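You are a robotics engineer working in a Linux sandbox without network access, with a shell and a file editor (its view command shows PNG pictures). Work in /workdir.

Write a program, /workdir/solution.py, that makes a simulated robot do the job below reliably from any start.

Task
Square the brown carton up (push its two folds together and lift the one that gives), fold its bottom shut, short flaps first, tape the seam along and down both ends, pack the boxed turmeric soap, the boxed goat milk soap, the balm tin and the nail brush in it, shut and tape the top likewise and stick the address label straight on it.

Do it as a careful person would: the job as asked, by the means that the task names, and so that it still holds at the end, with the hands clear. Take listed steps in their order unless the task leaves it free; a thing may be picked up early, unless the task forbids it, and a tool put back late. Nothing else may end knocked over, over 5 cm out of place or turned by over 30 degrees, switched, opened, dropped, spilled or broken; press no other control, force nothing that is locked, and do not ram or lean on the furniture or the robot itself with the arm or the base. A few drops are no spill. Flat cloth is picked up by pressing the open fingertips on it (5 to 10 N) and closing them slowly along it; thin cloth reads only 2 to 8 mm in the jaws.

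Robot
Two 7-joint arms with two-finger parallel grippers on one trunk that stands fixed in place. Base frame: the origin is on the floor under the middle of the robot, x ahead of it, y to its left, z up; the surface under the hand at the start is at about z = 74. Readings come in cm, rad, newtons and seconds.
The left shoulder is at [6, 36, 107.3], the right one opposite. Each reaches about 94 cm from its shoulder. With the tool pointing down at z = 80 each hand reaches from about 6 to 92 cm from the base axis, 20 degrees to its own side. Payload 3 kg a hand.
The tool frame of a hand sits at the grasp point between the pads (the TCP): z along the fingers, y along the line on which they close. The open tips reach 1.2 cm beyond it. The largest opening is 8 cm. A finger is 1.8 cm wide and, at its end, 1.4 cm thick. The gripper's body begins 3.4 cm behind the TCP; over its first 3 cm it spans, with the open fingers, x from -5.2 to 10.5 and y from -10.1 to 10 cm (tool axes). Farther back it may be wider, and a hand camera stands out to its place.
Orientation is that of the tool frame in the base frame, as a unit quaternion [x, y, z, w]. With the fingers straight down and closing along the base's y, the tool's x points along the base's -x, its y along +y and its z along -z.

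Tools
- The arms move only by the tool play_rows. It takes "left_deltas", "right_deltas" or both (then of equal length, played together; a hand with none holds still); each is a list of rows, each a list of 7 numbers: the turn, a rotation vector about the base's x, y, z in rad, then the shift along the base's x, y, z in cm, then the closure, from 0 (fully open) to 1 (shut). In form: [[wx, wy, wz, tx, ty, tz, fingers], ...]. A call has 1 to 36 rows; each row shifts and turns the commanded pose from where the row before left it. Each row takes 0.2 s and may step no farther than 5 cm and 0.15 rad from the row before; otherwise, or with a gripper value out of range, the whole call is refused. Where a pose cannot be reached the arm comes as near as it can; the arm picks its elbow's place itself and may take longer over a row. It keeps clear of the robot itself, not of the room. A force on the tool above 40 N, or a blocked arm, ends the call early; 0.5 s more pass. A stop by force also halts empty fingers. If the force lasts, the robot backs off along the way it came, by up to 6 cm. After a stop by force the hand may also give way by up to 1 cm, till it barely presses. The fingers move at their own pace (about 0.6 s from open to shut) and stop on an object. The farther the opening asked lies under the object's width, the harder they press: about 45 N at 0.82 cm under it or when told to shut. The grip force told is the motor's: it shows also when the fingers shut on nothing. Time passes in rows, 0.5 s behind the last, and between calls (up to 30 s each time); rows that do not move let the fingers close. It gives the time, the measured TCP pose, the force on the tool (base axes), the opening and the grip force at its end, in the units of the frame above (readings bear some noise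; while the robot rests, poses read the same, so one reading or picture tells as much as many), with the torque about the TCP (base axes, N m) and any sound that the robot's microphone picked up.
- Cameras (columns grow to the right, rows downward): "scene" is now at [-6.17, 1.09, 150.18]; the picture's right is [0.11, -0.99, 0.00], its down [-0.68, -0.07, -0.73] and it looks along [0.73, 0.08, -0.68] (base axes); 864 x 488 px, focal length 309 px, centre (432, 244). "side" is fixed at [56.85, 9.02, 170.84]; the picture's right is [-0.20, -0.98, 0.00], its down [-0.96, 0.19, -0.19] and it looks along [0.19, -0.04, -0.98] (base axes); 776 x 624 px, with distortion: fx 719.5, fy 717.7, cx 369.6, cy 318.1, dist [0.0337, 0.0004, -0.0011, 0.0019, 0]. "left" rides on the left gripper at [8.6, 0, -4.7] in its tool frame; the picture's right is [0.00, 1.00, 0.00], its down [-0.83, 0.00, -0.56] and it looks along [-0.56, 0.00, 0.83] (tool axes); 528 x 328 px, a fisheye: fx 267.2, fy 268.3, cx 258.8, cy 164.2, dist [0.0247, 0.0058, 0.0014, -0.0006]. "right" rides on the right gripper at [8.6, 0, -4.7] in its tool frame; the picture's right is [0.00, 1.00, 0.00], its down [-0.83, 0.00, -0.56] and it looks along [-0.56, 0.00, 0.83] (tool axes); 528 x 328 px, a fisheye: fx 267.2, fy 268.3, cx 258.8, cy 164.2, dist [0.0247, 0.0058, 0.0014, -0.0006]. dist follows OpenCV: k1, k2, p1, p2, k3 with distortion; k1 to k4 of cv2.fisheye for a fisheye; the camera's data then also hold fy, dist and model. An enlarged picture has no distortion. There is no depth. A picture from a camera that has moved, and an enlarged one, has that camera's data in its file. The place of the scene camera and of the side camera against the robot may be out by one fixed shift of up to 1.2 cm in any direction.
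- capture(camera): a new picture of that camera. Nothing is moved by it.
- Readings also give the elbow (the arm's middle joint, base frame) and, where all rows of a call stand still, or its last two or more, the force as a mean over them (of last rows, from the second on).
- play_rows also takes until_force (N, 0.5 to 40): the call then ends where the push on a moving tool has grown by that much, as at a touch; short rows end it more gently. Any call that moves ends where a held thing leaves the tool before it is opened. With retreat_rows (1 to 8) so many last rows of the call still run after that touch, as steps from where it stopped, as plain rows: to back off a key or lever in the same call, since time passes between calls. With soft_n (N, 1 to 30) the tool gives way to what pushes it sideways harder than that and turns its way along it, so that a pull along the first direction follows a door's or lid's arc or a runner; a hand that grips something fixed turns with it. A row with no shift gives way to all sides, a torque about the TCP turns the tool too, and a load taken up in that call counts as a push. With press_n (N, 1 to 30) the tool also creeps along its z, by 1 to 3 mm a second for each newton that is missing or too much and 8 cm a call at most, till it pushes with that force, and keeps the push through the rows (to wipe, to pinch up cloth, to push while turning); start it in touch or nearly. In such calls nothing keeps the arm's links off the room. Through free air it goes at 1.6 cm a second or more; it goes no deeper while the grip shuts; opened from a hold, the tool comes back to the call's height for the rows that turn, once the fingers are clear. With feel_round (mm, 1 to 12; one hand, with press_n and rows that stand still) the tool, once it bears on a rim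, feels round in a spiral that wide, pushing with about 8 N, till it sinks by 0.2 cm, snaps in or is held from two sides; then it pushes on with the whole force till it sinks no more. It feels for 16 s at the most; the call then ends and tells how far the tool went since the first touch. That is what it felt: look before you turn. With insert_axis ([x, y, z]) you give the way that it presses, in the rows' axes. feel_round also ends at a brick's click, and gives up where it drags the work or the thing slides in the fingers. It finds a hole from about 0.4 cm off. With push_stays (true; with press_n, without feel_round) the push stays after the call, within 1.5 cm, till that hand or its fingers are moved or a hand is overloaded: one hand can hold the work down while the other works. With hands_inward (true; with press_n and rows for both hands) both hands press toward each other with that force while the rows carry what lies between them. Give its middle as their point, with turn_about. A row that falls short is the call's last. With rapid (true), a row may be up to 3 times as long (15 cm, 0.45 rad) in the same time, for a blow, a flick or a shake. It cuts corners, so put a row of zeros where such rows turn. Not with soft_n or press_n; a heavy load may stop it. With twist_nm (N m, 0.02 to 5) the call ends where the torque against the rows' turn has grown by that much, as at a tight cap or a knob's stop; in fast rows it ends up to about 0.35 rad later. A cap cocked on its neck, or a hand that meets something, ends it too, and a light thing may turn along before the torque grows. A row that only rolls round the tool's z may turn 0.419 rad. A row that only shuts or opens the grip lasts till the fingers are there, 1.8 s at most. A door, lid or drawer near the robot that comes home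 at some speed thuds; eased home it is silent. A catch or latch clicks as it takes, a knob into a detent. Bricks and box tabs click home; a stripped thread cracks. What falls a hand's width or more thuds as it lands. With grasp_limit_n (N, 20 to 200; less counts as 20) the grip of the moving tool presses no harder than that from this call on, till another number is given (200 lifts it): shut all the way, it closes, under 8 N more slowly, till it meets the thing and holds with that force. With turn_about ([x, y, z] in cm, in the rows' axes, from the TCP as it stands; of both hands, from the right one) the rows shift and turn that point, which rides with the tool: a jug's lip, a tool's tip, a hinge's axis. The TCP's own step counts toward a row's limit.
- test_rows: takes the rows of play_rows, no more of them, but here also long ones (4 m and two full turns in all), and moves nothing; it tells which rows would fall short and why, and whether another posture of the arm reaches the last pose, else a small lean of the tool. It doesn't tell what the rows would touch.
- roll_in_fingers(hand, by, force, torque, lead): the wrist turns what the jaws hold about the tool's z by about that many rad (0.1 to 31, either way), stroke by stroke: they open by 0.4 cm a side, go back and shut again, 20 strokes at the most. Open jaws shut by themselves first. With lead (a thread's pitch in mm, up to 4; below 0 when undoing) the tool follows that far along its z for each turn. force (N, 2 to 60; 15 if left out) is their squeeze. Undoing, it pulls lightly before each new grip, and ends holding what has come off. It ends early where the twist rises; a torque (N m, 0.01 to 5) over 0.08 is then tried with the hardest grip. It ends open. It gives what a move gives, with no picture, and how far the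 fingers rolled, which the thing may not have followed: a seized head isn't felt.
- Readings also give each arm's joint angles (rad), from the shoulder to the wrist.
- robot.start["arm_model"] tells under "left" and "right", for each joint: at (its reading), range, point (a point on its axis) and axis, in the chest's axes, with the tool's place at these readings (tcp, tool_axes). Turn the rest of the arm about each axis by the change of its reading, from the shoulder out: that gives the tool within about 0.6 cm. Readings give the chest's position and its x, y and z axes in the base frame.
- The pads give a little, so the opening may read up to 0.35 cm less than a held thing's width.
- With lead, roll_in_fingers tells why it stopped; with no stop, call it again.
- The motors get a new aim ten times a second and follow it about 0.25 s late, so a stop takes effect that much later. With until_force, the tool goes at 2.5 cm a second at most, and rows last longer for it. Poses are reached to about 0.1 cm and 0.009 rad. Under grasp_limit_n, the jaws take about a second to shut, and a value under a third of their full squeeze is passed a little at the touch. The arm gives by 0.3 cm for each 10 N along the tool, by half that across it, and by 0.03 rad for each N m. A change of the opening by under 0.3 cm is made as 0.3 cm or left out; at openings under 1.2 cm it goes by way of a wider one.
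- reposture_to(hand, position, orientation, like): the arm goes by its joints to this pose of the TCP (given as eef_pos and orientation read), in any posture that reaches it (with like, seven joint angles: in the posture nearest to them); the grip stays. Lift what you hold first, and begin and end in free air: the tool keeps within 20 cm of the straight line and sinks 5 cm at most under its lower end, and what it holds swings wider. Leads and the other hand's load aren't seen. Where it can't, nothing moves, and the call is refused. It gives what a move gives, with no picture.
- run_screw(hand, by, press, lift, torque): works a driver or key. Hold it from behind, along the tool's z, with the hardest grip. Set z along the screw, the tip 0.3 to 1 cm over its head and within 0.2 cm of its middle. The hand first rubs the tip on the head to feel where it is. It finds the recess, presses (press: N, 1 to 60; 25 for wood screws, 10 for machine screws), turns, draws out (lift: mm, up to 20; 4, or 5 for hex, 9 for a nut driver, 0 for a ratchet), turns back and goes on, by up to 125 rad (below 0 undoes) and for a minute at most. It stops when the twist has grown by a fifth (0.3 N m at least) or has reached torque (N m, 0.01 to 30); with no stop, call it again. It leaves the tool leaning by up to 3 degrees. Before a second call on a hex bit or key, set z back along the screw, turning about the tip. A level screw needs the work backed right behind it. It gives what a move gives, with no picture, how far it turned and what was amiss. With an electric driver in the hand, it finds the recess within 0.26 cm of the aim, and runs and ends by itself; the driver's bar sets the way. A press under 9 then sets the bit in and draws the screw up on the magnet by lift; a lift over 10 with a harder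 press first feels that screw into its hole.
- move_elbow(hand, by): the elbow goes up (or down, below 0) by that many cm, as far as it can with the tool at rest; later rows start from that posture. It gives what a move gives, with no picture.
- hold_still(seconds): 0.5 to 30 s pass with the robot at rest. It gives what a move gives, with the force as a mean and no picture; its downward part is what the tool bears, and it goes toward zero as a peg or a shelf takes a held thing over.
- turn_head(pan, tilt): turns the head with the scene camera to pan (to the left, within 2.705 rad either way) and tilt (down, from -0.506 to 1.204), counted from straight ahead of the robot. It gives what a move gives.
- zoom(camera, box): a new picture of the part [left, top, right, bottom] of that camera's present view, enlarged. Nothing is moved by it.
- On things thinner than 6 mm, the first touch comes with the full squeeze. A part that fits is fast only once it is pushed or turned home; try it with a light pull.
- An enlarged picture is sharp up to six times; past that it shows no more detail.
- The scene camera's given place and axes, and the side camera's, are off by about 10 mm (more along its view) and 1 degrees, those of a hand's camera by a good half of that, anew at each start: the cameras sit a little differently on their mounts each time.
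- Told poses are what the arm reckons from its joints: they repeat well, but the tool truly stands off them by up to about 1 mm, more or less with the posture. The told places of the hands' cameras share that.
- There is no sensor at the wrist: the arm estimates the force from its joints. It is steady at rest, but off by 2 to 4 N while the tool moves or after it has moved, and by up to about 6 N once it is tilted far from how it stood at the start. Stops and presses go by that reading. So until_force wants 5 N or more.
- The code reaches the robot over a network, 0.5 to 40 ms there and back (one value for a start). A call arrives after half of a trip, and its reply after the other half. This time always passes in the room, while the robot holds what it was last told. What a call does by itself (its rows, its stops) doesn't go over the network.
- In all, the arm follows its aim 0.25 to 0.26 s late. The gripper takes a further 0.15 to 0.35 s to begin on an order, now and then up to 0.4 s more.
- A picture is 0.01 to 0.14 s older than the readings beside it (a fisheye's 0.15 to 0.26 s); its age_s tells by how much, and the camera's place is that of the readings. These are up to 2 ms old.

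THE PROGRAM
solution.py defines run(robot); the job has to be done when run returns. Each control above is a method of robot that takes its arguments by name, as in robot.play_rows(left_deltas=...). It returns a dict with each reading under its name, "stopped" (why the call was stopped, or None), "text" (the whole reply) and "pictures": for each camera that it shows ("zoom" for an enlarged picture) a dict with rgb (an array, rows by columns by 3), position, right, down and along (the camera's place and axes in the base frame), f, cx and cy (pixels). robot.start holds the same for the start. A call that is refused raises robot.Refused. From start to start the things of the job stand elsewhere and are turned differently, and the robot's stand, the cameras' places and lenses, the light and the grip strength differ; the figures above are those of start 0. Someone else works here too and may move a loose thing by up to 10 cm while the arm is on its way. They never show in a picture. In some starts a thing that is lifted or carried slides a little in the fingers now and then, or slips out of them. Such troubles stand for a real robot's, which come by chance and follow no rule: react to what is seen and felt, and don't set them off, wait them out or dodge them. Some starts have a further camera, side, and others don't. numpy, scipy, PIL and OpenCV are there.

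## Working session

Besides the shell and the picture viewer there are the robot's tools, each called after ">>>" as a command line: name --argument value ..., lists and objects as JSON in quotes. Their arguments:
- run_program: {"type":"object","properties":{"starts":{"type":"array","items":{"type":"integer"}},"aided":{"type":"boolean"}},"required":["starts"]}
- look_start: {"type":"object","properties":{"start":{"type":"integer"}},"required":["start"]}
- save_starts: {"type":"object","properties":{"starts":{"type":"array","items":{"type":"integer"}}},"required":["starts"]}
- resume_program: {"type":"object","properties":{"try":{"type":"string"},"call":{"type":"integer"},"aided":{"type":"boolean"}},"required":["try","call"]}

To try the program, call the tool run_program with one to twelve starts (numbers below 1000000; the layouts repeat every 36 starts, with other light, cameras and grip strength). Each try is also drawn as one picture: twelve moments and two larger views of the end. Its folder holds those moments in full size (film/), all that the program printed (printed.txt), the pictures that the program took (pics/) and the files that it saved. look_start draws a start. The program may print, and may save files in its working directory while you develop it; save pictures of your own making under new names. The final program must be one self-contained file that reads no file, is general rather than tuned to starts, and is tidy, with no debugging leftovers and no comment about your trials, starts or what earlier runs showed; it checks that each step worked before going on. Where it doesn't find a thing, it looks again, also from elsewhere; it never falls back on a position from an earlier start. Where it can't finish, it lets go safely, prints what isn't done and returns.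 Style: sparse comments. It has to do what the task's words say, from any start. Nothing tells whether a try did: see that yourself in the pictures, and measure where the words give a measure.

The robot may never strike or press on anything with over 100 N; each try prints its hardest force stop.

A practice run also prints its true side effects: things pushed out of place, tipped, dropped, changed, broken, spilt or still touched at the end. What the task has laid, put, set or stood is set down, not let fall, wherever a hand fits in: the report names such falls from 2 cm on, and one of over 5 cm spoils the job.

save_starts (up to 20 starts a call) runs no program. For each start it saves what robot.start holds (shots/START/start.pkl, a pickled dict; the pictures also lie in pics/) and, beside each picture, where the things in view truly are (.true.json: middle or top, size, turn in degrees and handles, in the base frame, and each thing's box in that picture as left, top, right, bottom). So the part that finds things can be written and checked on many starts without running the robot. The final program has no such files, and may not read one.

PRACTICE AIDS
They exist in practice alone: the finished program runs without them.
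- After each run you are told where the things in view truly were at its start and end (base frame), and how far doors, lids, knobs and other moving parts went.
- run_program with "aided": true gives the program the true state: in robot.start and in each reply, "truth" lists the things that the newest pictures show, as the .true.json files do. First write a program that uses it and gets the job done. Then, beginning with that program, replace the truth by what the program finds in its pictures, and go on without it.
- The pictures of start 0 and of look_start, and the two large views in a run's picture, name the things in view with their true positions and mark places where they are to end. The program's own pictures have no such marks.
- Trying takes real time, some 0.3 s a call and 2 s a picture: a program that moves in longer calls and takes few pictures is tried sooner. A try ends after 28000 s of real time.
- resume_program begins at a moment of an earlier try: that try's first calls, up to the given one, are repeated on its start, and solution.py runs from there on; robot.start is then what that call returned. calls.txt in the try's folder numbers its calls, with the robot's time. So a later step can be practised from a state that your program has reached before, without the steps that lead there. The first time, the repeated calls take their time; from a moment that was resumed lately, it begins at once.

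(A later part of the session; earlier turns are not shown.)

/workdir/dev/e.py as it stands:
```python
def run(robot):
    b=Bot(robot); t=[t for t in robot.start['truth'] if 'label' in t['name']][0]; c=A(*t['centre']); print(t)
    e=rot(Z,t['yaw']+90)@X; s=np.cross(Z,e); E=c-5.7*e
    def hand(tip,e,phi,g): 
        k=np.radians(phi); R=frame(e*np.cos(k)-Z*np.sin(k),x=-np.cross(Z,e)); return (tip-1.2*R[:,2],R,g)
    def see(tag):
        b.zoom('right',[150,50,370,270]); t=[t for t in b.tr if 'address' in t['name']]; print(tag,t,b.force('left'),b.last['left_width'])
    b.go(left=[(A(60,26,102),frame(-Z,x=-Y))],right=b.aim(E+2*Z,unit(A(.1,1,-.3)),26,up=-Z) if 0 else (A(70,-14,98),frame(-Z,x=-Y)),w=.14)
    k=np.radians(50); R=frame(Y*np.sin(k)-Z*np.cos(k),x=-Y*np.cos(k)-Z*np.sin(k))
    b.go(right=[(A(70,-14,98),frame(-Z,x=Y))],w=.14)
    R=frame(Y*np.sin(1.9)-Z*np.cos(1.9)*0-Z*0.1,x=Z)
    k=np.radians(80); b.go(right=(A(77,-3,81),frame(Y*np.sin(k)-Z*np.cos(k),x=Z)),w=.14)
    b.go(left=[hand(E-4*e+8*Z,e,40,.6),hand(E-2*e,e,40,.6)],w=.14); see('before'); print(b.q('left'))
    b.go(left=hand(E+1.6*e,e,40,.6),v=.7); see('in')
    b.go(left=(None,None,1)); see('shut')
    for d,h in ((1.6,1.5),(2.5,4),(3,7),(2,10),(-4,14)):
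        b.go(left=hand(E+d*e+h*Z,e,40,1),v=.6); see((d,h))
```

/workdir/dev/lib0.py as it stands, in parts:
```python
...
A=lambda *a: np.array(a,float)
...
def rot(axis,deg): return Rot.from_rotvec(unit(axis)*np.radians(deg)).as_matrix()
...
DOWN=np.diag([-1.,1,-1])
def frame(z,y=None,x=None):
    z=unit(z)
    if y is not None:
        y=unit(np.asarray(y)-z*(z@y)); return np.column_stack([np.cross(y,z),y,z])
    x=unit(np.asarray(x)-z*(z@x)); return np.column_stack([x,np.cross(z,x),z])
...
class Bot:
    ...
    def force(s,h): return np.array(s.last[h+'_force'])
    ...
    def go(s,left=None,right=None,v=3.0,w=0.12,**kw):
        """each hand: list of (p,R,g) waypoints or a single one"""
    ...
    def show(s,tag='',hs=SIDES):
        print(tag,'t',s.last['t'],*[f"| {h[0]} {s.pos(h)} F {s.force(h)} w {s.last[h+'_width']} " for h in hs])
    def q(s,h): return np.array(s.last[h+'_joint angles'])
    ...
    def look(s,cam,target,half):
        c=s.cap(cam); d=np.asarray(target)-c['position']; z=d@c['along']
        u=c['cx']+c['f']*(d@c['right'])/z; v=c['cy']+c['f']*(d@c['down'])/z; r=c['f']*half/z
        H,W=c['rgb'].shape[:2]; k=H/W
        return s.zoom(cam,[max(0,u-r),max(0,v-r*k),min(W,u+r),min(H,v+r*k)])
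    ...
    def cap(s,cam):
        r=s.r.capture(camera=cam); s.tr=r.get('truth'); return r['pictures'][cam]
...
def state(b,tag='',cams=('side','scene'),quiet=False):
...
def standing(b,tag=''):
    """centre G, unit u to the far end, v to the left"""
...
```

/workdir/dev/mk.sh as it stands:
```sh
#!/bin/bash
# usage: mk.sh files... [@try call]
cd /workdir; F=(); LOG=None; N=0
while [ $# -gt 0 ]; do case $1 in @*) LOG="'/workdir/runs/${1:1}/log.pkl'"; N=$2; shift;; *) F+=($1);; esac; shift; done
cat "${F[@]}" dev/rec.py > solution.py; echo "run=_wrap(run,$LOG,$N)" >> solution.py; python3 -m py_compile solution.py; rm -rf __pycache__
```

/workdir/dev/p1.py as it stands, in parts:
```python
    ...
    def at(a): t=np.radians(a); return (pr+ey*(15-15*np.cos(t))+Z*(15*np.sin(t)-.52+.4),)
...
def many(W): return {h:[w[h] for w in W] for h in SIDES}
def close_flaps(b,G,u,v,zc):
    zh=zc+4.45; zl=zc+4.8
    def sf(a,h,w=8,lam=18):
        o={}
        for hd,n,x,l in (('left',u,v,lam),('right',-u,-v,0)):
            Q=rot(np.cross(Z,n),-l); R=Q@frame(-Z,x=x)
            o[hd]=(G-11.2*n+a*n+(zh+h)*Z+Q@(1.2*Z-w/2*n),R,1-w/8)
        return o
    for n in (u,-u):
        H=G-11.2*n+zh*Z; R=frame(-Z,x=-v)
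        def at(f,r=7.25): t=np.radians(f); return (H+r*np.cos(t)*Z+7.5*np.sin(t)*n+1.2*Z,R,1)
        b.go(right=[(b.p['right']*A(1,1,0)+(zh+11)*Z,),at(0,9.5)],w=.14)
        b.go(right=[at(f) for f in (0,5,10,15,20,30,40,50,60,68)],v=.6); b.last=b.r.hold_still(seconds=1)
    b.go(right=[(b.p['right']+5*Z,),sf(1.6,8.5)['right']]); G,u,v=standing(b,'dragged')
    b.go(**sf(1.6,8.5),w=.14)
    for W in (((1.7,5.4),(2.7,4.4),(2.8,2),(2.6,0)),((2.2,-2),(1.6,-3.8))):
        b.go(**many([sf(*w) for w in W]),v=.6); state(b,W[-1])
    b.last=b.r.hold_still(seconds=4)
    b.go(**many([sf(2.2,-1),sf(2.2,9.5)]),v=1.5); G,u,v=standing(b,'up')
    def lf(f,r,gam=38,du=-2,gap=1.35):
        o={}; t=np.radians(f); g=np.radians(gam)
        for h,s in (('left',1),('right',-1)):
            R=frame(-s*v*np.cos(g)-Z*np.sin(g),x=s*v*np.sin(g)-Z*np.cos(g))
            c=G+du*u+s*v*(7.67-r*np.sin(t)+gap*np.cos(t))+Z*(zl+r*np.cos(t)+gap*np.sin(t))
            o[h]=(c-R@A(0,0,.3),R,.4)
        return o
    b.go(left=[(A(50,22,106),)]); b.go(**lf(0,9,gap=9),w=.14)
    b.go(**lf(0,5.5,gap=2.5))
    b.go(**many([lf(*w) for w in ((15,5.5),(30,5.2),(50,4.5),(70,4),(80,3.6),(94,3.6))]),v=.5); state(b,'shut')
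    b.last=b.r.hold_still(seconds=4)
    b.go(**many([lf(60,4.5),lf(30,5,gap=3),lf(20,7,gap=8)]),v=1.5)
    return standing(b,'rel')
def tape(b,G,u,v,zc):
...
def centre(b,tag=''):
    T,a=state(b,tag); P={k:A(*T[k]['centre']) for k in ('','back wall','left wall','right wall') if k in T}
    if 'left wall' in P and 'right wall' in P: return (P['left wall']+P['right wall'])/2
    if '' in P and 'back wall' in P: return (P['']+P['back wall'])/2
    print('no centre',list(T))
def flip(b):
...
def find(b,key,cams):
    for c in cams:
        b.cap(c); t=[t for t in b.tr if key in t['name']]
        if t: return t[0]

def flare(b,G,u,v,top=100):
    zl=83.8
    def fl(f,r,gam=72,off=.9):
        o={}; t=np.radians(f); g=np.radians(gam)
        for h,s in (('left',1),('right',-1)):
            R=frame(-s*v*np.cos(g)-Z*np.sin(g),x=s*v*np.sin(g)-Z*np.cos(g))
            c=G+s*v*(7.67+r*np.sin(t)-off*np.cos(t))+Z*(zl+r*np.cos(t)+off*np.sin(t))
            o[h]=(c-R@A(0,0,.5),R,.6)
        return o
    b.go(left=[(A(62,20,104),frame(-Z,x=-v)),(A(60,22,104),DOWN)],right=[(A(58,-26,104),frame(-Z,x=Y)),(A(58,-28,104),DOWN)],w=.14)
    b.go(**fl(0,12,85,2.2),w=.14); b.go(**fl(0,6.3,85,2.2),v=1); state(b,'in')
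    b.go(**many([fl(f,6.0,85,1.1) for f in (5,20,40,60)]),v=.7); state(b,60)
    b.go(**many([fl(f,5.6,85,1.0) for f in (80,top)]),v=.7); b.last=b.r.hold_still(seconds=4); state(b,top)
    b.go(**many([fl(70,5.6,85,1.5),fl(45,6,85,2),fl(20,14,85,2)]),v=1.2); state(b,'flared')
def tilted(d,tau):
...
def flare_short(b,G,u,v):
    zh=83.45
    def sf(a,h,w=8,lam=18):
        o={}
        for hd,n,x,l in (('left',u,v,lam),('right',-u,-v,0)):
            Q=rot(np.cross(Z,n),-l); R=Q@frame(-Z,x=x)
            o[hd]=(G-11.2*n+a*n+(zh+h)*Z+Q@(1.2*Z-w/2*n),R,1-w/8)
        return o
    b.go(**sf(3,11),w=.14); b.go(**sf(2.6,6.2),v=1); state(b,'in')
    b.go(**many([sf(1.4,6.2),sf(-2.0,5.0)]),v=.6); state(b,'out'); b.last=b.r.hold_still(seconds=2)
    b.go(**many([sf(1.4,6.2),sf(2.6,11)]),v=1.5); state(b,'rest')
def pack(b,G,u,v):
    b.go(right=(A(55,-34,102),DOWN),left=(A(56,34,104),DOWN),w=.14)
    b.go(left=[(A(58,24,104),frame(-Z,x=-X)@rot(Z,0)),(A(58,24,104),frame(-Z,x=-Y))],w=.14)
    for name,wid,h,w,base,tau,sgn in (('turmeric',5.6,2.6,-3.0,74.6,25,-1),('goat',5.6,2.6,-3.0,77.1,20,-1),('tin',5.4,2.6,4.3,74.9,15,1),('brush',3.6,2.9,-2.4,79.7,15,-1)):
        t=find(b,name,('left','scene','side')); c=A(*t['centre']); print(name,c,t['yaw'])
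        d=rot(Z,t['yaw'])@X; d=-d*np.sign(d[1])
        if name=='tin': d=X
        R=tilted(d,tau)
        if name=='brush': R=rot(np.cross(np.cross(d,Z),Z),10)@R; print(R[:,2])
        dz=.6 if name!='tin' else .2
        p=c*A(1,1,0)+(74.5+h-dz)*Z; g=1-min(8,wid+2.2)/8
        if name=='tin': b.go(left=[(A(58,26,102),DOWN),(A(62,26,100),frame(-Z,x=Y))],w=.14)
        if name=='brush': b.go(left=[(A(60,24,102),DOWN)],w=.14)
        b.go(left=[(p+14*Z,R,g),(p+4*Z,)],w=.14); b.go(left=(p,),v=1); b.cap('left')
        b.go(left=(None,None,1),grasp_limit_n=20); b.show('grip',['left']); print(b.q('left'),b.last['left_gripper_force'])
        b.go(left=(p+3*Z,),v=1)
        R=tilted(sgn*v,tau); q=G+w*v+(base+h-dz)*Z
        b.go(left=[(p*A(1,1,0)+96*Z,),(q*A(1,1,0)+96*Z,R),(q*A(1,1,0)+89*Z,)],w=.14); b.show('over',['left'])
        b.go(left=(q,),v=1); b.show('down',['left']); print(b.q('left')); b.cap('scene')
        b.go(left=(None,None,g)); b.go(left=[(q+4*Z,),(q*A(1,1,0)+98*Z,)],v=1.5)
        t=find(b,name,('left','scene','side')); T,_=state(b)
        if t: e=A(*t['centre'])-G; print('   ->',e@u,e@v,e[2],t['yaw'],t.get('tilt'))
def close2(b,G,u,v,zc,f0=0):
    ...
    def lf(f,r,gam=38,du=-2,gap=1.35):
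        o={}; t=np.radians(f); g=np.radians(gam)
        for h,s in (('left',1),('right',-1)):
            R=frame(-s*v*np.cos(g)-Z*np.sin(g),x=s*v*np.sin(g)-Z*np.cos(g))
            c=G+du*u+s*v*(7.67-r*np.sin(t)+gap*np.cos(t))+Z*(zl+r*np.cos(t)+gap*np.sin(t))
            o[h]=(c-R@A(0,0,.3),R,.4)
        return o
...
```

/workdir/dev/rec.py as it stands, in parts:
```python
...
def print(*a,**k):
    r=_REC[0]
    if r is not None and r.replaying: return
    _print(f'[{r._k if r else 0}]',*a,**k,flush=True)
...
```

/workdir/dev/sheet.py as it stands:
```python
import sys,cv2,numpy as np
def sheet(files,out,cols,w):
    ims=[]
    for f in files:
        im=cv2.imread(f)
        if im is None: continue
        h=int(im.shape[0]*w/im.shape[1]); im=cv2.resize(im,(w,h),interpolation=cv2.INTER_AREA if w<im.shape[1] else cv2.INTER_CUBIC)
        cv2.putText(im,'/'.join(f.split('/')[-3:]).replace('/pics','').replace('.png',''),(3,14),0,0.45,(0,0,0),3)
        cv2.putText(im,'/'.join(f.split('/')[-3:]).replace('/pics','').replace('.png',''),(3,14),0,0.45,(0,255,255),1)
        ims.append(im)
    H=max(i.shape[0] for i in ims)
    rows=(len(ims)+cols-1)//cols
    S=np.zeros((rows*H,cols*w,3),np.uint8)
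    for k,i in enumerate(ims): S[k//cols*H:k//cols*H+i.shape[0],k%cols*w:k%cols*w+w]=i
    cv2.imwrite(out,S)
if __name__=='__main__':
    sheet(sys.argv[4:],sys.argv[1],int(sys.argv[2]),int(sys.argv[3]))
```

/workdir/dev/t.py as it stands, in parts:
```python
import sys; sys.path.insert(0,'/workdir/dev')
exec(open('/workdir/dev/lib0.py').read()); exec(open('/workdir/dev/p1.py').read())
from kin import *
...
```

>>> run_program --starts '[26]' --aided true

```text
start 26: the program ran to its end; ended at 26 s after 19 calls; force stops 0; side effects: order label is still touched; picture: runs/054_start26/film.png
truly, at the start (base frame, cm): brown carton middle [68.6, -0.9, 74.2], turned -103.0 degrees; boxed turmeric soap middle [62.9, 23.7, 75.8], turned -96.0 degrees; brown carton inside top [64.5, 0.1, 81.8], turned -103.0 degrees; boxed goat milk soap middle [64.6, 35.6, 75.8], turned -91.0 degrees; balm tin middle [72.7, 21.8, 75.8], turned -98.0 degrees; nail brush middle [74.8, 33.6, 75.9], turned -104.0 degrees; address label middle [88.2, 23.1, 81.5], turned -93.0 degrees; brown carton back bottom flap middle [56.7, -13.5, 75.1], turned to 0.0 degrees (shut 90.0, open 0.0); brown carton front bottom flap middle [60.2, 1.1, 74.2], turned to 0.0 degrees (shut 90.0, open 0.0); brown carton right bottom flap middle [56.3, -17.0, 74.4], turned to -0.0 degrees (shut 90.0, open 0.0); brown carton left bottom flap middle [61.4, 4.4, 74.8], turned to 0.0 degrees (shut 90.0, open 0.0); brown carton back wall middle [65.1, -15.5, 75.1], turned to 178.0 degrees (shut 90.0, open 0.0); brown carton left wall middle [69.4, 2.5, 74.8], turned to 2.0 degrees (shut 90.0, open 0.0); brown carton back top flap middle [73.5, -17.5, 75.1], turned to 0.0 degrees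 (shut 90.0, open 0.0); goods mat middle [68.9, 28.9, 74.2], turned -98.0 degrees; brown carton front top flap middle [77.0, -2.9, 74.2], turned to 0.0 degrees (shut 90.0, open 0.0)
truly, at the end (base frame, cm): brown carton middle [68.6, -0.9, 74.2], turned -103.0 degrees; boxed turmeric soap middle [62.9, 23.7, 75.8], turned -96.0 degrees; brown carton inside top [64.5, 0.1, 81.8], turned -103.0 degrees; boxed goat milk soap middle [64.6, 35.6, 75.8], turned -91.0 degrees; balm tin middle [72.7, 21.8, 75.8], turned -98.0 degrees; nail brush middle [74.8, 33.6, 75.9], turned -104.0 degrees; address label middle [81.1, 23.5, 92.3], turned -93.0 degrees; brown carton front top flap middle [77.0, -2.9, 74.2], turned to 0.0 degrees (shut 90.0, open 0.0); brown carton left top flap middle [77.4, 0.6, 74.8], turned to 0.0 degrees (shut 90.0, open 0.0); brown carton left wall middle [69.4, 2.5, 74.8], turned to 2.0 degrees (shut 90.0, open 0.0); brown carton back top flap middle [73.5, -17.5, 75.1], turned to 0.0 degrees (shut 90.0, open 0.0); brown carton back wall middle [65.1, -15.5, 75.1], turned to 178.0 degrees (shut 90.0, open 0.0); brown carton left bottom flap middle [61.4, 4.4, 74.8], turned to 0.0 degrees (shut 90.0, open 0.0); brown carton front bottom flap middle [60.2, 1.1, 74.2], turned to 0.0 degrees (shut 90.0, open 0.0); label feeder middle [90.8, 23.0, 77.7], turned -93.0 degrees; brown carton back bottom flap middle [56.7, -13.5, 75.1], turned to 0.0 degrees (shut 90.0, open 0.0)
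truly, parts that move: brown carton back bottom flap turns from 90 (shut) to 0 (open) degrees: 0 at the start, 0 to 0 on the way, 0 at the end; brown carton front bottom flap turns from 90 (shut) to 0 (open) degrees: 0 at the start, 0 to 0 on the way, 0 at the end; brown carton right bottom flap turns from 90 (shut) to 0 (open) degrees: -0 at the start, -0 to -0 on the way, -0 at the end; brown carton left bottom flap turns from 90 (shut) to 0 (open) degrees: 0 at the start, 0 to 0 on the way, 0 at the end; brown carton back wall turns from 90 (shut) to 0 (open) degrees: 178 at the start, 178 to 178 on the way, 178 at the end; brown carton left wall turns from 90 (shut) to 0 (open) degrees: 2 at the start, 2 to 2 on the way, 2 at the end; brown carton back top flap turns from 90 (shut) to 0 (open) degrees: 0 at the start, 0 to 0 on the way, 0 at the end; brown carton front top flap turns from 90 (shut) to 0 (open) degrees: 0 at the start, 0 to 0 on the way, 0 at the end
[0] {'name': 'address label', 'centre': [88.2, 23.1, 81.5], 'size': [7.6, 11.4, 0.0], 'yaw': -93.0, 'tilt': 0, 'foot_top_z': [81.4, 81.6]}
[5] before [{'name': 'address label', 'centre': [88.2, 23.1, 81.5], 'size': [7.6, 11.4, 0.0], 'yaw': -93.0, 'tilt': 0, 'foot_top_z': [81.4, 81.6]}] [-1.4 -0.3 -1.9] 3.22
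[5] [ 0.35  0.91 -0.17  1.82  0.12 -0.44  1.69]
[7] in [{'name': 'address label', 'centre': [88.2, 23.1, 81.5], 'size': [7.6, 11.4, 0.0], 'yaw': -93.0, 'tilt': 0, 'foot_top_z': [81.4, 81.6]}] [-2.4 -1.4 -2.1] 3.22
[9] shut [{'name': 'address label', 'centre': [88.6, 23.1, 82.6], 'size': [7.6, 11.4, 0.0], 'yaw': -93.0, 'tilt': 0, 'foot_top_z': [81.5, 83.8]}] [ 0.6 -2.  15. ] 0.05
[11] (1.6, 1.5) [{'name': 'address label', 'centre': [88.2, 23.1, 82.7], 'size': [7.6, 11.4, 0.0], 'yaw': -93.0, 'tilt': 0, 'foot_top_z': [81.5, 84.0]}] [-1.5 -2.6 -3.2] 0.03
[13] (2.5, 4) [{'name': 'address label', 'centre': [88.9, 23.1, 84.0], 'size': [7.6, 11.4, 0.0], 'yaw': -93.0, 'tilt': 25, 'foot_top_z': [81.5, 86.5]}] [-1.1 -0.6 -6. ] 0.03
[15] (3, 7) [{'name': 'address label', 'centre': [88.4, 23.2, 85.5], 'size': [7.6, 11.4, 0.0], 'yaw': -93.0, 'tilt': 46, 'foot_top_z': [81.5, 89.5]}] [-1.3 -1.2 -3.5] 0.03
[17] (2, 10) [{'name': 'address label', 'centre': [87.1, 23.2, 88.2], 'size': [7.6, 11.4, 0.0], 'yaw': -93.0, 'tilt': 51, 'foot_top_z': [83.9, 92.4]}] [-1.1 -2.3 -3.4] 0.03
[19] (-4, 14) [{'name': 'address label', 'centre': [81.1, 23.5, 92.3], 'size': [7.6, 11.4, 0.0], 'yaw': -93.0, 'tilt': 51, 'foot_top_z': [88.0, 96.5]}] [ 0.1 -3.2 -2.4] 0.03
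```

```bash
cd /workdir; python3 dev/sheet.py dev/s.png 4 390 $(ls runs/054_start26/pics/*zoom.png)
```

```text
(no output)
```

View /workdir/dev/s.png

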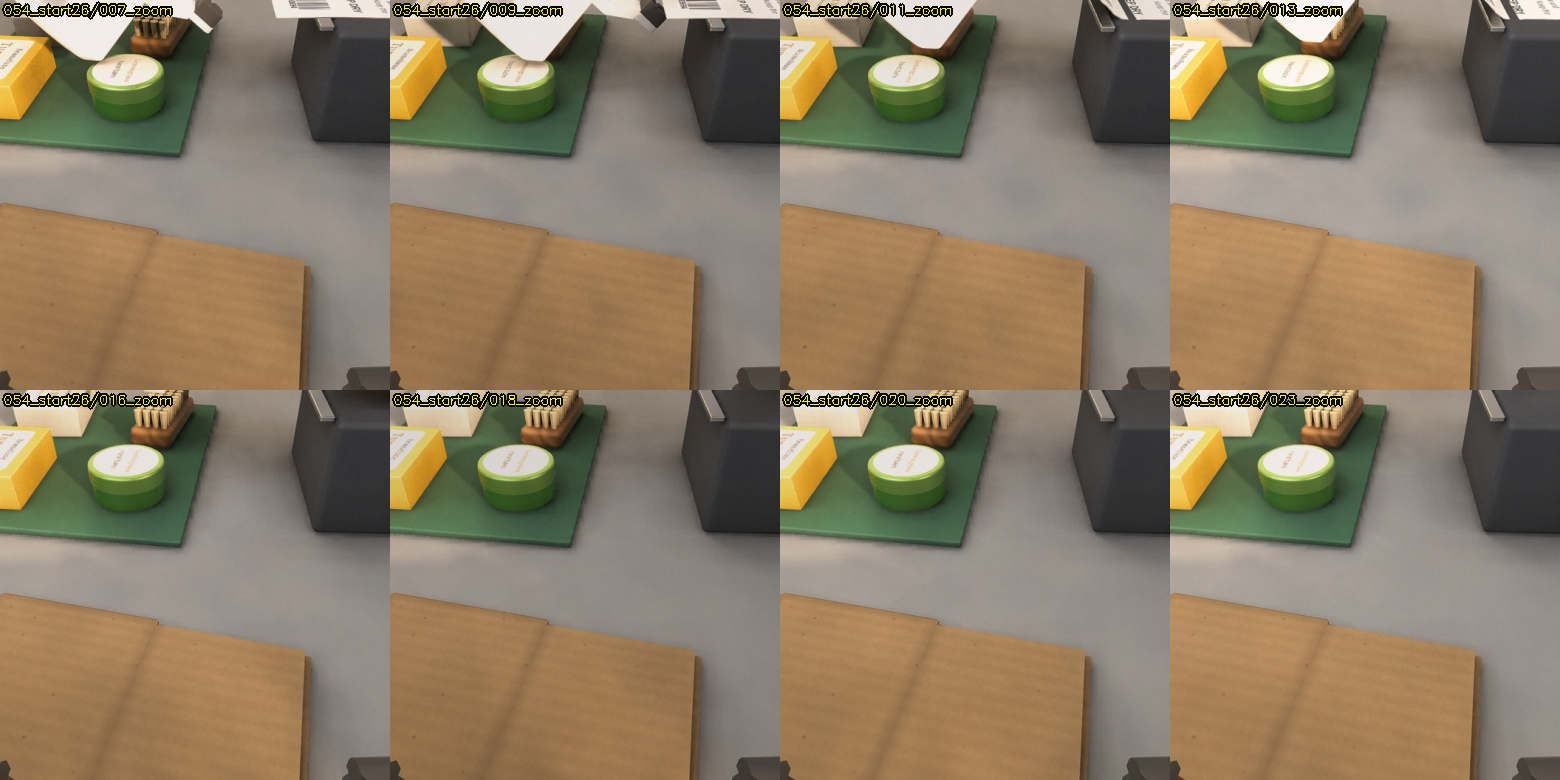

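```bash
cd /workdir; python3 - <<'E'
s=open('/workdir/dev/p1.py').read()
# moderate flare
s=s.replace("""    b.go(**many([fl(f,6.0,85,1.1) for f in (5,20,40,60)]),v=.7); state(b,60)
    b.go(**many([fl(f,5.6,85,1.0) for f in (80,top)]),v=.7); b.last=b.r.hold_still(seconds=4); state(b,top)
    b.go(**many([fl(70,5.6,85,1.5),fl(45,6,85,2),fl(20,14,85,2)]),v=1.2); state(b,'flared')""",
"""    b.go(**many([fl(f,6.0,85,1.1) for f in (5,20,40,top)]),v=.7); b.last=b.r.hold_still(seconds=2); state(b,top)
    b.go(**many([fl(30,6,85,2),fl(10,14,85,2)]),v=1.2); state(b,'flared')""").replace('top=100','top=62')
s=s.replace("def close_flaps(b,G,u,v,zc):","def close_flaps(b,G,u,v,zc,fs=0,fl=0):")
s=s.replace("at(0,9.5)],w=.14)\n        b.go(right=[at(f) for f in (0,5,10,15,20,30,40,50,60,68)],v=.6)","at(fs,9.5)],w=.14)\n        b.go(right=[at(f) for f in [fs]+list(range(0,21,5))+[30,40,50,60,68]],v=.6)")
s=s.replace("""    b.go(left=[(A(50,22,106),)]); b.go(**lf(0,9,gap=9),w=.14)
    b.go(**lf(0,5.5,gap=2.5))
    b.go(**many([lf(*w) for w in ((15,5.5),(30,5.2),(50,4.5),(70,4),(80,3.6),(94,3.6))]),v=.5); state(b,'shut')""",
"""    b.go(left=[(A(50,22,106),)]); b.go(**lf(0,11,gap=10),w=.14)
    if fl: b.go(**many([lf(0,5,gap=9),lf(0,5,gap=6.5)])); state(b,'by'); b.go(**lf(0,5,gap=1.35),v=.6); state(b,'0')
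    else: b.go(**lf(0,5.5,gap=2.5))
    b.go(**many([lf(*w) for w in ((15,5.5),(30,5.2),(50,4.5),(70,4),(80,3.6),(94,3.6))]),v=.5); state(b,'shut')""")
s=s.replace("b.go(right=[(b.p['right']+5*Z,),sf(1.6,8.5)['right']]); G,u,v=standing(b,'dragged')","b.go(right=[(b.p['right']+5*Z,),sf(1.6,8.5)['right']]); G,u,v=standing(b,'dragged'); G=centre(b)*A(1,1,0)")
s=s.replace("""    for name,wid,h,w,base,tau,sgn in (""","""    todo=list((""").replace("('brush',3.6,2.9,-2.4,79.7,15,-1)):\n","('brush',3.6,2.9,-2.4,79.7,15,-1)))\n    while todo:\n        name,wid,h,w,base,tau,sgn=todo[0]\n")
s=s.replace("""b.show('over',['left'])
""","""b.show('over',['left'])
        if b.last['left_width']<2: print('LOST'); b.go(left=[(A(58,26,102),frame(-Z,x=-Y),0)],w=.14); continue
        todo.pop(0)
""")
open('/workdir/dev/p1.py','w').write(s)
open('/workdir/dev/e.py','w').write(s+'''
def run(robot):
    b=Bot(robot); b.g={'left':.5,'right':.5}
    flip(b); G,u,v=standing(b); G=centre(b)*A(1,1,0)
    b.go(left=[(A(62,20,104),frame(-Z,x=-v)),(A(60,22,104),DOWN)],right=[(A(58,-26,104),frame(-Z,x=Y)),(A(58,-28,104),DOWN)],w=.14)
    flare_short(b,G,u,v); G=centre(b)*A(1,1,0); b.go(left=[(A(60,22,104),DOWN)],right=[(A(58,-28,104),DOWN)],w=.14)
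    flare(b,G,u,v); G=centre(b)*A(1,1,0); pack(b,G,u,v)
    b.go(left=[(A(58,24,104),DOWN),(A(48,36,105),)],w=.14); G=centre(b)*A(1,1,0)
    G,u,v=close_flaps(b,G,u,v,79.0,-8,-35)
    tape(b,G,u,v,79.0)
''')
E
sed -i 's/    b.go(left=\[(A(62,20,104),frame(-Z,x=-v)),(A(60,22,104),DOWN)\],right=\[(A(58,-26,104),frame(-Z,x=Y)),(A(58,-28,104),DOWN)\],w=.14)\n    b.go(\*\*fl/XX/' dev/e.py; python3 - <<'E'
for f in ('/workdir/dev/e.py','/workdir/dev/p1.py'):
    s=open(f).read()
    s=s.replace("""    b.go(left=[(A(62,20,104),frame(-Z,x=-v)),(A(60,22,104),DOWN)],right=[(A(58,-26,104),frame(-Z,x=Y)),(A(58,-28,104),DOWN)],w=.14)
    b.go(**fl(0,12""","""    b.go(**fl(0,12""")
    open(f,'w').write(s)
E
dev/mk.sh dev/lib0.py dev/e.py
```

```text
(no output)
```

>>> resume_program --try "047_start26" --call 178 --aided true

```text
start 26: the program crashed; ended at 512 s after 136 calls; force stops 1, the hardest at 62 N; side effects: none; picture: runs/055_start26/film.png
truly, at the start (base frame, cm): brown carton middle [68.6, -0.9, 74.2], turned -103.0 degrees; boxed turmeric soap middle [62.9, 23.7, 75.8], turned -96.0 degrees; brown carton inside top [64.5, 0.1, 81.8], turned -103.0 degrees; boxed goat milk soap middle [64.6, 35.6, 75.8], turned -91.0 degrees; balm tin middle [72.7, 21.8, 75.8], turned -98.0 degrees; nail brush middle [74.8, 33.6, 75.9], turned -104.0 degrees; address label middle [88.2, 23.1, 81.5], turned -93.0 degrees; brown carton back bottom flap middle [56.7, -13.5, 75.1], turned to 0.0 degrees (shut 90.0, open 0.0); brown carton front bottom flap middle [60.2, 1.1, 74.2], turned to 0.0 degrees (shut 90.0, open 0.0); brown carton right bottom flap middle [56.3, -17.0, 74.4], turned to -0.0 degrees (shut 90.0, open 0.0); brown carton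 left bottom flap middle [61.4, 4.4, 74.8], turned to 0.0 degrees (shut 90.0, open 0.0); brown carton back wall middle [65.1, -15.5, 75.1], turned to 178.0 degrees (shut 90.0, open 0.0); brown carton left wall middle [69.4, 2.5, 74.8], turned to 2.0 degrees (shut 90.0, open 0.0); brown carton back top flap middle [73.5, -17.5, 75.1], turned to 0.0 degrees (shut 90.0, open 0.0); goods mat middle [68.9, 28.9, 74.2], turned -98.0 degrees; brown carton front top flap middle [77.0, -2.9, 74.2], turned to 0.0 degrees (shut 90.0, open 0.0)
truly, at the end (base frame, cm): brown carton middle [68.6, 3.3, 79.0], turned -19.0 degrees; boxed turmeric soap middle [65.4, -6.6, 75.7], turned -109.0 degrees; boxed goat milk soap middle [65.6, -6.0, 78.3], turned -109.0 degrees; balm tin middle [68.3, 1.2, 77.0], turned -18.0 degrees; nail brush middle [65.5, -6.2, 81.0], turned -107.0 degrees; address label middle [88.2, 23.1, 81.5], turned -93.0 degrees; brown carton front top flap middle [67.6, 0.5, 86.3], turned to 50.0 degrees (shut 90.0, open 0.0); brown carton left top flap middle [59.5, -1.6, 83.2], turned to 92.5 degrees (shut 90.0, open 0.0); brown carton right top flap middle [73.3, -6.6, 83.2], turned to 93.1 degrees (shut 90.0, open 0.0); brown carton back top flap middle [65.2, -8.6, 86.2], turned to 51.4 degrees (shut 90.0, open 0.0); brown carton front bottom flap middle [67.3, -0.3, 74.2], turned to 90.1 degrees (shut 90.0, open 0.0); brown carton left wall middle [55.8, -0.5, 79.0], turned to 87.5 degrees (shut 90.0, open 0.0); brown carton right wall middle [77.0, -7.7, 79.0], turned to 87.5 degrees (shut 90.0, open 0.0); brown carton left bottom flap middle [59.5, -1.6, 74.6], turned to 90.6 degrees (shut 90.0, open 0.0); brown carton right bottom flap middle [73.3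, -6.6, 74.6], turned to 89.8 degrees (shut 90.0, open 0.0); brown carton back wall middle [64.2, -11.5, 79.0], turned to 92.5 degrees (shut 90.0, open 0.0)
truly, parts that move: brown carton back bottom flap turns from 90 (shut) to 0 (open) degrees: 0 at the start, 0 to 90.2 on the way, 90.1 at the end; brown carton front bottom flap turns from 90 (shut) to 0 (open) degrees: 0 at the start, 0 to 90.3 on the way, 90.1 at the end; brown carton right bottom flap turns from 90 (shut) to 0 (open) degrees: -0 at the start, -0 to 90.3 on the way, 89.8 at the end; brown carton left bottom flap turns from 90 (shut) to 0 (open) degrees: 0 at the start, 0 to 93 on the way, 90.6 at the end; brown carton back wall turns from 90 (shut) to 0 (open) degrees: 178 at the start, 92.5 to 178 on the way, 92.5 at the end; brown carton left wall turns from 90 (shut) to 0 (open) degrees: 2 at the start, 2 to 87.5 on the way, 87.5 at the end; brown carton back top flap turns from 90 (shut) to 0 (open) degrees: 0 at the start, -61 to 90.4 on the way, 51.4 at the end; brown carton front top flap turns from 90 (shut) to 0 (open) degrees: 0 at the start, -61.9 to 88.6 on the way, 50 at the end
 [-0.7  1.  -0.8] w 3.58 
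[99] down t 438.1 | l [65.52 -6.36 82.04] F [-1.5  1.6  2.9] w 3.54 
[99] [0.36 0.87 0.27 1.48 0.06 0.75 1.75]
[104]  th 87.5 kB90 kT-32 fB90 fT-34 lB91 lT-9 rT-5 | in None None | c [68.7, 3.1, 79.0] -19.0 90 Fl [-1.   3.1 -0.3] Fr [-1.1  1.6  0.3]
[104]    -> 0.06165065203302923 -2.2931853821930557 81.0 -107.0 0
[106]  th 87.5 kB90 kT-32 lT-9 rT-5 | in None None | c [68.7, 3.1, 79.0] -19.0 90 Fl [-0.4  1.5 -1.5] Fr [-0.1  0.4  0.2]
[114] dragged th 87.5 kB90 kT-32 fB90 fT-34 lB91 lT35 rB90 rT36 | in None None | c [68.5, 3.3, 79.0] -18.0 90 Fl [-2.7  2.1 -0.3] Fr [-1.   0.4  0.5]
[115]  th 87.5 kB90 kT-32 fB90 fT-34 lB91 lT35 rB90 rT36 | in None None | c [68.5, 3.3, 79.0] -18.0 90 Fl [-2.7  2.1 -0.3] Fr [-1.   0.4  0.5]
[118] (2.6, 0) th 87.5 kT-32 fB90 fT-34 lB91 lT82 rB90 rT91 | in None None | c [68.5, 3.3, 79.0] -18.0 90 Fl [ 0.  -0.3  7.4] Fr [-2.8  2.9  7. ]
[120] (1.6, -3.8) th 87.5 kB90 kT-32 fB90 lB91 lT157 rB90 rT159 | in None None | c [68.5, 3.3, 79.0] -18.0 90 Fl [ 1.4 -1.9  4.8] Fr [-2.7  3.4  3.2]
[123] up th 87.5 kT-32 fB90 fT-34 lB91 lT92 rB90 rT93 | in None None | c [68.6, 3.3, 79.0] -19.0 90 Fl [ 0.   0.5 -1.2] Fr [0.1 0.7 0.2]
[127] by th 87.5 kB90 kT-32 fB90 fT-34 lB91 lT92 rT93 | in None None | c [68.6, 3.3, 79.0] -19.0 90 Fl [-1.9  3.2  1.7] Fr [-3.6  1.5  2.1]
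[129] 0 th 87.5 kB90 kT-1 fB90 fT-0 lB91 lT92 rT93 | in None None | c [68.6, 3.3, 79.0] -19.0 90 Fl [ 1.6  5.8 -1.6] Fr [-2.5 -0.6  1.6]
[131] shut th 87.5 kB90 kT90 fB90 fT88 lB91 lT92 rB90 rT93 | in None None | c [68.6, 3.3, 79.0] -19.0 90 Fl [-3.8  1.5  9.8] Fr [-1.2  1.7 10.7]
[134] rel th 87.5 kB90 kT51 fB90 fT50 lB91 lT92 rT93 | in None None | c [68.6, 3.3, 79.0] -19.0 90 Fl [-0.9 -0.1  1.1] Fr [-1.6  3.2  0.7]
Traceback (most recent call last):
  File "solution.py", line 455, in run
    _REC[0]=_Rec(robot,log,n); fn(_REC[0])
                               ~~^^^^^^^^^
  File "solution.py", line 410, in run
    tape(b,G,u,v,79.0)
    ~~~~^^^^^^^^^^^^^^
  File "solution.py", line 233, in tape
    b.go(right=(A(62,-36,98),DOWN,.3),w=.14); b.cap('side'); t=[t for t in b.tr if 'gun' in t['name']][0]
                                                               ~~~~~~~~~~~~~~~~~~~~~~~~~~~~~~~~~~~~~~~^^^
IndexError: list index out of range
```

```bash
cd /workdir; sed -n '20,75p' runs/055_start26/printed.txt | cut -c1-230; tail -2 runs/055_start26/calls.txt
```

```text
[27]  th 87.5 kB90 kT0 fB90 fT1 lT0 rT0 | in [66.0, -4.0, 74.8] -18.0 | c [68.4, 3.3, 79.0] -18.0 90 Fl [-1.9  1.5  0.5] Fr [-2.2  2.3  1.7]
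[28]  th 87.5 kB90 kT0 fB90 fT1 lT0 rT0 | in [66.0, -4.0, 74.8] -18.0 | c [68.4, 3.3, 79.0] -18.0 90 Fl [-1.9  1.5  0.5] Fr [-2.2  2.3  1.7]
[32] in th 87.5 kT0 fB90 fT1 lB91 lT0 rB90 rT0 | in None None | c [68.4, 3.3, 79.0] -18.0 90 Fl [-1.6 -1.   0.1] Fr [-0.5  1.7  0.5]
[33]    >> right hand out of reach, approached as far as the arm can: row 10 (row 10: the arm is stretched; short by 0.7 cm and 0.0 rad)
[34] out th 87.5 kT0 fB90 fT1 lB91 lT-22 rB90 rT-16 | in None None | c [68.5, 3.3, 79.0] -18.0 90 Fl [ 6.3 -0.8  1.9] Fr [-5.3  2.3  0. ]
[37] rest th 87.5 kT0 fT1 lB91 lT-9 rB90 rT-5 | in [66.0, -4.0, 74.8] -18.0 | c [68.4, 3.3, 79.0] -18.0 90 Fl [ 0.6  0.6 -4.1] Fr [-1.4  0.9 -0.9]
[38]  th 87.5 kT0 fT1 lB91 lT-9 rB90 rT-5 | in [66.0, -4.0, 74.8] -18.0 | c [68.4, 3.3, 79.0] -18.0 90 Fl [ 0.6  0.6 -4.1] Fr [-1.4  0.9 -0.9]
[42] in th 87.5 kB90 kT0 fB90 fT1 lB91 lT-9 rT-5 | in None None | c [68.4, 3.3, 79.0] -18.0 90 Fl [-0.9  0.6  0.9] Fr [-0.9  1.4  1.2]
[45] 62 th 87.5 kB90 kT-61 fB90 fT-62 lT-9 rT-5 | in [65.9, -4.1, 74.8] -18.0 | c [68.3, 3.2, 79.0] -18.0 90 Fl [-2.6 -3.   1.9] Fr [1.1 7.  2.8]
[47] flared th 87.5 kB90 kT-32 fB90 fT-32 lB91 lT-9 rT-5 | in None None | c [68.3, 3.2, 79.0] -18.0 90 Fl [ 0.4  2.  -2.3] Fr [-1.9  2.1 -1.5]
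[48]  th 87.5 kB90 kT-32 fB90 fT-32 lB91 lT-9 rT-5 | in None None | c [68.3, 3.2, 79.0] -18.0 90 Fl [ 0.4  2.  -2.3] Fr [-1.9  2.1 -1.5]
[51] turmeric [62.9 23.7 75.8] -96.0
[55] grip t 357.2 | l [62.7  23.7  76.36] F [-1.5  1.4  1.1] w 5.6 
[55] [-0.33  0.71  0.47  2.06  0.3   0.47  1.23] 20.1
[57] over t 362.9 | l [65.1  -7.09 88.92] F [-0.2  2.5 -0.9] w 5.6 
[58] down t 366.0 | l [65.21 -7.03 76.77] F [-0.5  4.8  4.1] w 5.6 
[58] [0.17 1.04 0.5  1.46 0.04 0.64 1.65]
[63]  th 87.5 kB90 kT-32 fB90 fT-32 lT-9 rT-5 | in [65.6, -4.9, 74.8] -19.0 | c [68.1, 2.4, 79.0] -19.0 90 Fl [-2.6  3.9 -0.6] Fr [-0.6  0.5  1.5]
[63]    -> -0.13816286449412088 -3.6198633983722064 75.7 -109.0 0
[64] goat [64.6 35.6 75.8] -91.0
[68] grip t 379.5 | l [64.37 35.51 76.43] F [-0.7  1.2  0.2] w 5.6 
[68] [-0.41  0.69  0.36  2.03  0.24  0.52  1.22] 20.0
[70] over t 386.0 | l [65.14 -7.09 88.95] F [-0.7  1.6 -0.2] w 5.6 
[71] down t 388.6 | l [65.14 -7.06 79.  ] F [-0.9  0.4  1. ] w 5.6 
[71] [ 0.2   0.98  0.47  1.47 -0.06  0.68  1.76]
[76]  th 87.5 kB90 kT-32 fB90 fT-32 lT-9 rT-5 | in [65.6, -5.0, 74.8] -18.0 | c [68.0, 2.3, 79.0] -18.0 90 Fl [-0.4  1.7 -0.8] Fr [-0.6  1.1 -0.5]
[76]    -> -0.13336175786005577 -2.987426089720124 78.3 -108.0 0
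[77] tin [72.7 21.8 75.8] -98.0
[82] grip t 405.5 | l [72.46 21.74 76.7 ] F [-1.4  1.2 -0.7] w 5.25 
[82] [-0.27  0.88  0.48  1.77 -0.97  0.46 -2.28] 16.8
[84] over t 411.3 | l [67.32 -0.2  88.83] F [ 0.2  2.6 -0.4] w 5.24 
[85]    >> stopped in row 12 (left hand): the force on the tool passed its limit at 62 N (the readings are from after the stop); the commanded pose is now the measured one
[85] down t 414.3 | l [68.03 -0.03 80.19] F [ 1.8 -1.2  1.7] w 5.24 
[85] [ 0.25  0.96  0.45  1.37 -0.73  1.04 -0.93]
[90]  th 87.5 kT-32 fB90 fT-34 lB91 lT-9 rT-5 | in [66.2, -4.2, 74.8] -19.0 | c [68.7, 3.1, 79.0] -19.0 90 Fl [-0.1  2.9 -3.2] Fr [-0.7  0.1  0.2]
[90]    -> 0.40698143984736385 5.704986074270454 77.0 -18.0 82
[91] brush [74.8 33.6 75.9] -104.0
[91] [-0.23 -0.21 -0.95]
[96] grip t 429.1 | l [74.77 33.61 76.83] F [-1.1  2.4  0.7] w 3.58 
[96] [-0.1   0.98  0.12  1.33  0.12  1.07  1.26] 18.4
[98] over t 436.2 | l [65.47 -6.45 88.98] F [-0.7  1.  -0.8] w 3.58 
[99] down t 438.1 | l [65.52 -6.36 82.04] F [-1.5  1.6  2.9] w 3.54 
[99] [0.36 0.87 0.27 1.48 0.06 0.75 1.75]
[104]  th 87.5 kB90 kT-32 fB90 fT-34 lB91 lT-9 rT-5 | in None None | c [68.7, 3.1, 79.0] -19.0 90 Fl [-1.   3.1 -0.3] Fr [-1.1  1.6  0.3]
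[104]    -> 0.06165065203302923 -2.2931853821930557 81.0 -107.0 0
[106]  th 87.5 kB90 kT-32 lT-9 rT-5 | in None None | c [68.7, 3.1, 79.0] -19.0 90 Fl [-0.4  1.5 -1.5] Fr [-0.1  0.4  0.2]
[114] dragged th 87.5 kB90 kT-32 fB90 fT-34 lB91 lT35 rB90 rT36 | in None None | c [68.5, 3.3, 79.0] -18.0 90 Fl [-2.7  2.1 -0.3] Fr [-1.   0.4  0.5]
[115]  th 87.5 kB90 kT-32 fB90 fT-34 lB91 lT35 rB90 rT36 | in None None | c [68.5, 3.3, 79.0] -18.0 90 Fl [-2.7  2.1 -0.3] Fr [-1.   0.4  0.5]
[118] (2.6, 0) th 87.5 kT-32 fB90 fT-34 lB91 lT82 rB90 rT91 | in None None | c [68.5, 3.3, 79.0] -18.0 90 Fl [ 0.  -0.3  7.4] Fr [-2.8  2.9  7. ]
[120] (1.6, -3.8) th 87.5 kB90 kT-32 fB90 lB91 lT157 rB90 rT159 | in None None | c [68.5, 3.3, 79.0] -18.0 90 Fl [ 1.4 -1.9  4.8] Fr [-2.7  3.4  3.2]
[123] up th 87.5 kT-32 fB90 fT-34 lB91 lT92 rB90 rT93 | in None None | c [68.6, 3.3, 79.0] -19.0 90 Fl [ 0.   0.5 -1.2] Fr [0.1 0.7 0.2]
[127] by th 87.5 kB90 kT-32 fB90 fT-34 lB91 lT92 rT93 | in None None | c [68.6, 3.3, 79.0] -19.0 90 Fl [-1.9  3.2  1.7] Fr [-3.6  1.5  2.1]
[129] 0 th 87.5 kB90 kT-1 fB90 fT-0 lB91 lT92 rT93 | in None None | c [68.6, 3.3, 79.0] -19.0 90 Fl [ 1.6  5.8 -1.6] Fr [-2.5 -0.6  1.6]
[131] shut th 87.5 kB90 kT90 fB90 fT88 lB91 lT92 rB90 rT93 | in None None | c [68.6, 3.3, 79.0] -19.0 90 Fl [-3.8  1.5  9.8] Fr [-1.2  1.7 10.7]
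[134] rel th 87.5 kB90 kT51 fB90 fT50 lB91 lT92 rT93 | in None None | c [68.6, 3.3, 79.0] -19.0 90 Fl [-0.9 -0.1  1.1] Fr [-1.6  3.2  0.7]
Traceback (most recent call last):
313 512.1 s play_rows
314 512.1 s capture
```

```bash
cd /workdir; python3 - <<'E'
s=open('/workdir/dev/p1.py').read()
s=s.replace("""    b.go(**many([fl(f,6.0,85,1.1) for f in (5,20,40,top)]),v=.7); b.last=b.r.hold_still(seconds=2); state(b,top)
    b.go(**many([fl(30,6,85,2),fl(10,14,85,2)]),v=1.2); state(b,'flared')""","""    b.go(**many([fl(f,6.0,85,1.1) for f in (5,20,40,60)]+[fl(f,5.6,85,1.0) for f in (80,top)]),v=.7); b.last=b.r.hold_still(seconds=4); state(b,top)
    b.go(**many([fl(70,5.6,85,1.5),fl(45,6,85,2),fl(20,14,85,2)]),v=1.2); state(b,'flared')""").replace('top=62','top=100')
s=s.replace("""    b.go(left=[(A(50,22,106),)]); b.go(**lf(0,11,gap=10),w=.14)
    if fl: b.go(**many([lf(0,5,gap=9),lf(0,5,gap=6.5)])); state(b,'by'); b.go(**lf(0,5,gap=1.35),v=.6); state(b,'0')
    else: b.go(**lf(0,5.5,gap=2.5))""","""    b.go(left=[(A(50,22,106),)])
    if fl:
        b.go(**lf(0,12,80,gap=9.5),w=.14); b.go(**lf(0,2.5,80,gap=9.5),v=1.5); state(b,'by')
        b.go(**many([lf(0,2.8,80,gap=6),lf(0,4.5,70,gap=3.4)]),v=.6); state(b,'half'); b.go(**many([lf(0,5.5,50,gap=1.9),lf(0,5.5)]),v=.6); state(b,'0')
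    else: b.go(**lf(0,11,gap=10),w=.14); b.go(**lf(0,5.5,gap=2.5))""")
s=s.replace("b.cap('side'); t=[t for t in b.tr if 'gun' in t['name']][0]\n    b.go(left=[hold","t=find(b,'gun',('right','side','scene'))\n    b.go(left=[hold")
s=s.replace("('turmeric',5.6,2.6,-3.0,74.6,25,-1),('goat',5.6,2.6,-3.0,77.1,20,-1),('tin',5.4,2.6,4.3,74.9,15,1),('brush',3.6,2.9,-2.4,79.7,15,-1)","('turmeric',5.6,2.6,-2.5,74.7,25,-1),('goat',5.6,2.6,-2.5,77.3,22,-1),('tin',5.4,2.6,4.0,74.9,15,1),('brush',3.6,2.9,-2.2,79.8,15,-1)")
s=s.replace("b.go(left=(q,),v=1); b.show('down',['left']); print(b.q('left')); b.cap('scene')\n","b.go(left=(q,),v=1,until_force=8); b.show('down',['left'])\n        if wid==5.6: q=q-1.2*v; b.go(left=(q,),v=.4); b.show('flush',['left'])\n")
s=s.replace("t=find(b,name,('left','scene','side')); T,_=state(b)\n","t=find(b,name,('left','scene','side')); G=centre(b)*A(1,1,0)\n")
s=s.replace("b.go(**many([sf(1.4,6.2),sf(-2.0,5.0)]),v=.6)","b.go(**many([sf(1.4,6.2),sf(-1.6,5.0)]),v=.6)")
s+='''
def label(b,G,u,v):
    b.go(left=[(A(60,26,102),DOWN),(A(66,26,100),frame(-Z,x=-Y))],right=(A(55,-34,102),DOWN),w=.14)
    t=find(b,'address',('left','side','scene')); c=A(*t['centre'])
    e=rot(Z,t['yaw']+90)@X; E=c-5.7*e
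    def hand(tip,e,phi,g):
        k=np.radians(phi); R=frame(e*np.cos(k)-Z*np.sin(k),x=-np.cross(Z,e)); return (tip-1.2*R[:,2],R,g)
    def see(tag):
        b.cap('left'); t=find(b,'address',('side','scene','left'))
        if t: d=A(*t['centre'])-G; print(tag,A(d@u,d@v,d[2]),t['yaw'],t['tilt'],t['foot_top_z'],b.force('left'),b.last['left_width'])
    b.go(left=[hand(E-4*e+8*Z,e,40,.6),hand(E-2*e+.5*Z,e,40,.6)],w=.14)
    b.go(left=hand(E+1.4*e+.5*Z,e,40,.6),v=.7); b.go(left=(None,None,1)); see('shut')
    b.go(left=[hand(E+d*e+h*Z,e,40,1) for d,h in ((1.6,1.5),(2.5,4),(3,7),(2,10),(-4,14))],v=.8); see('off')
    T=lambda a,h:G+a*u+3.85*v+(84+h)*Z
    b.go(left=hand(T(-1,12),u,40,1),v=2); see('over'); b.look('scene',T(0,3),14)
    for a,h,phi in ((-1,8,40),(-1.5,6.5,40),(-3,4,42),(-4.1,1.3,45)):
        b.go(left=hand(T(a,h),u,phi,1),v=.6); see((a,h))
    b.look('scene',T(0,0),12); print(b.q('left'))
'''
open('/workdir/dev/p1.py','w').write(s)
open('/workdir/dev/e.py','w').write(s+'''
def run(robot):
    b=Bot(robot); b.g={'left':.5,'right':.5}
    flip(b); G,u,v=standing(b); G=centre(b)*A(1,1,0)
    b.go(left=[(A(62,20,104),frame(-Z,x=-v)),(A(60,22,104),DOWN)],right=[(A(58,-26,104),frame(-Z,x=Y)),(A(58,-28,104),DOWN)],w=.14)
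    flare_short(b,G,u,v); G=centre(b)*A(1,1,0); b.go(left=[(A(60,22,104),DOWN)],right=[(A(58,-28,104),DOWN)],w=.14)
    flare(b,G,u,v); G=centre(b)*A(1,1,0); pack(b,G,u,v)
    b.go(left=[(A(58,24,104),DOWN),(A(48,36,105),)],w=.14); G=centre(b)*A(1,1,0)
    G,u,v=close_flaps(b,G,u,v,79.0,-8,-56)
    tape(b,G,u,v,79.0)
    G,u,v=standing(b); label(b,G,u,v)
''')
E
dev/mk.sh dev/lib0.py dev/e.py
```

```text
(no output)
```

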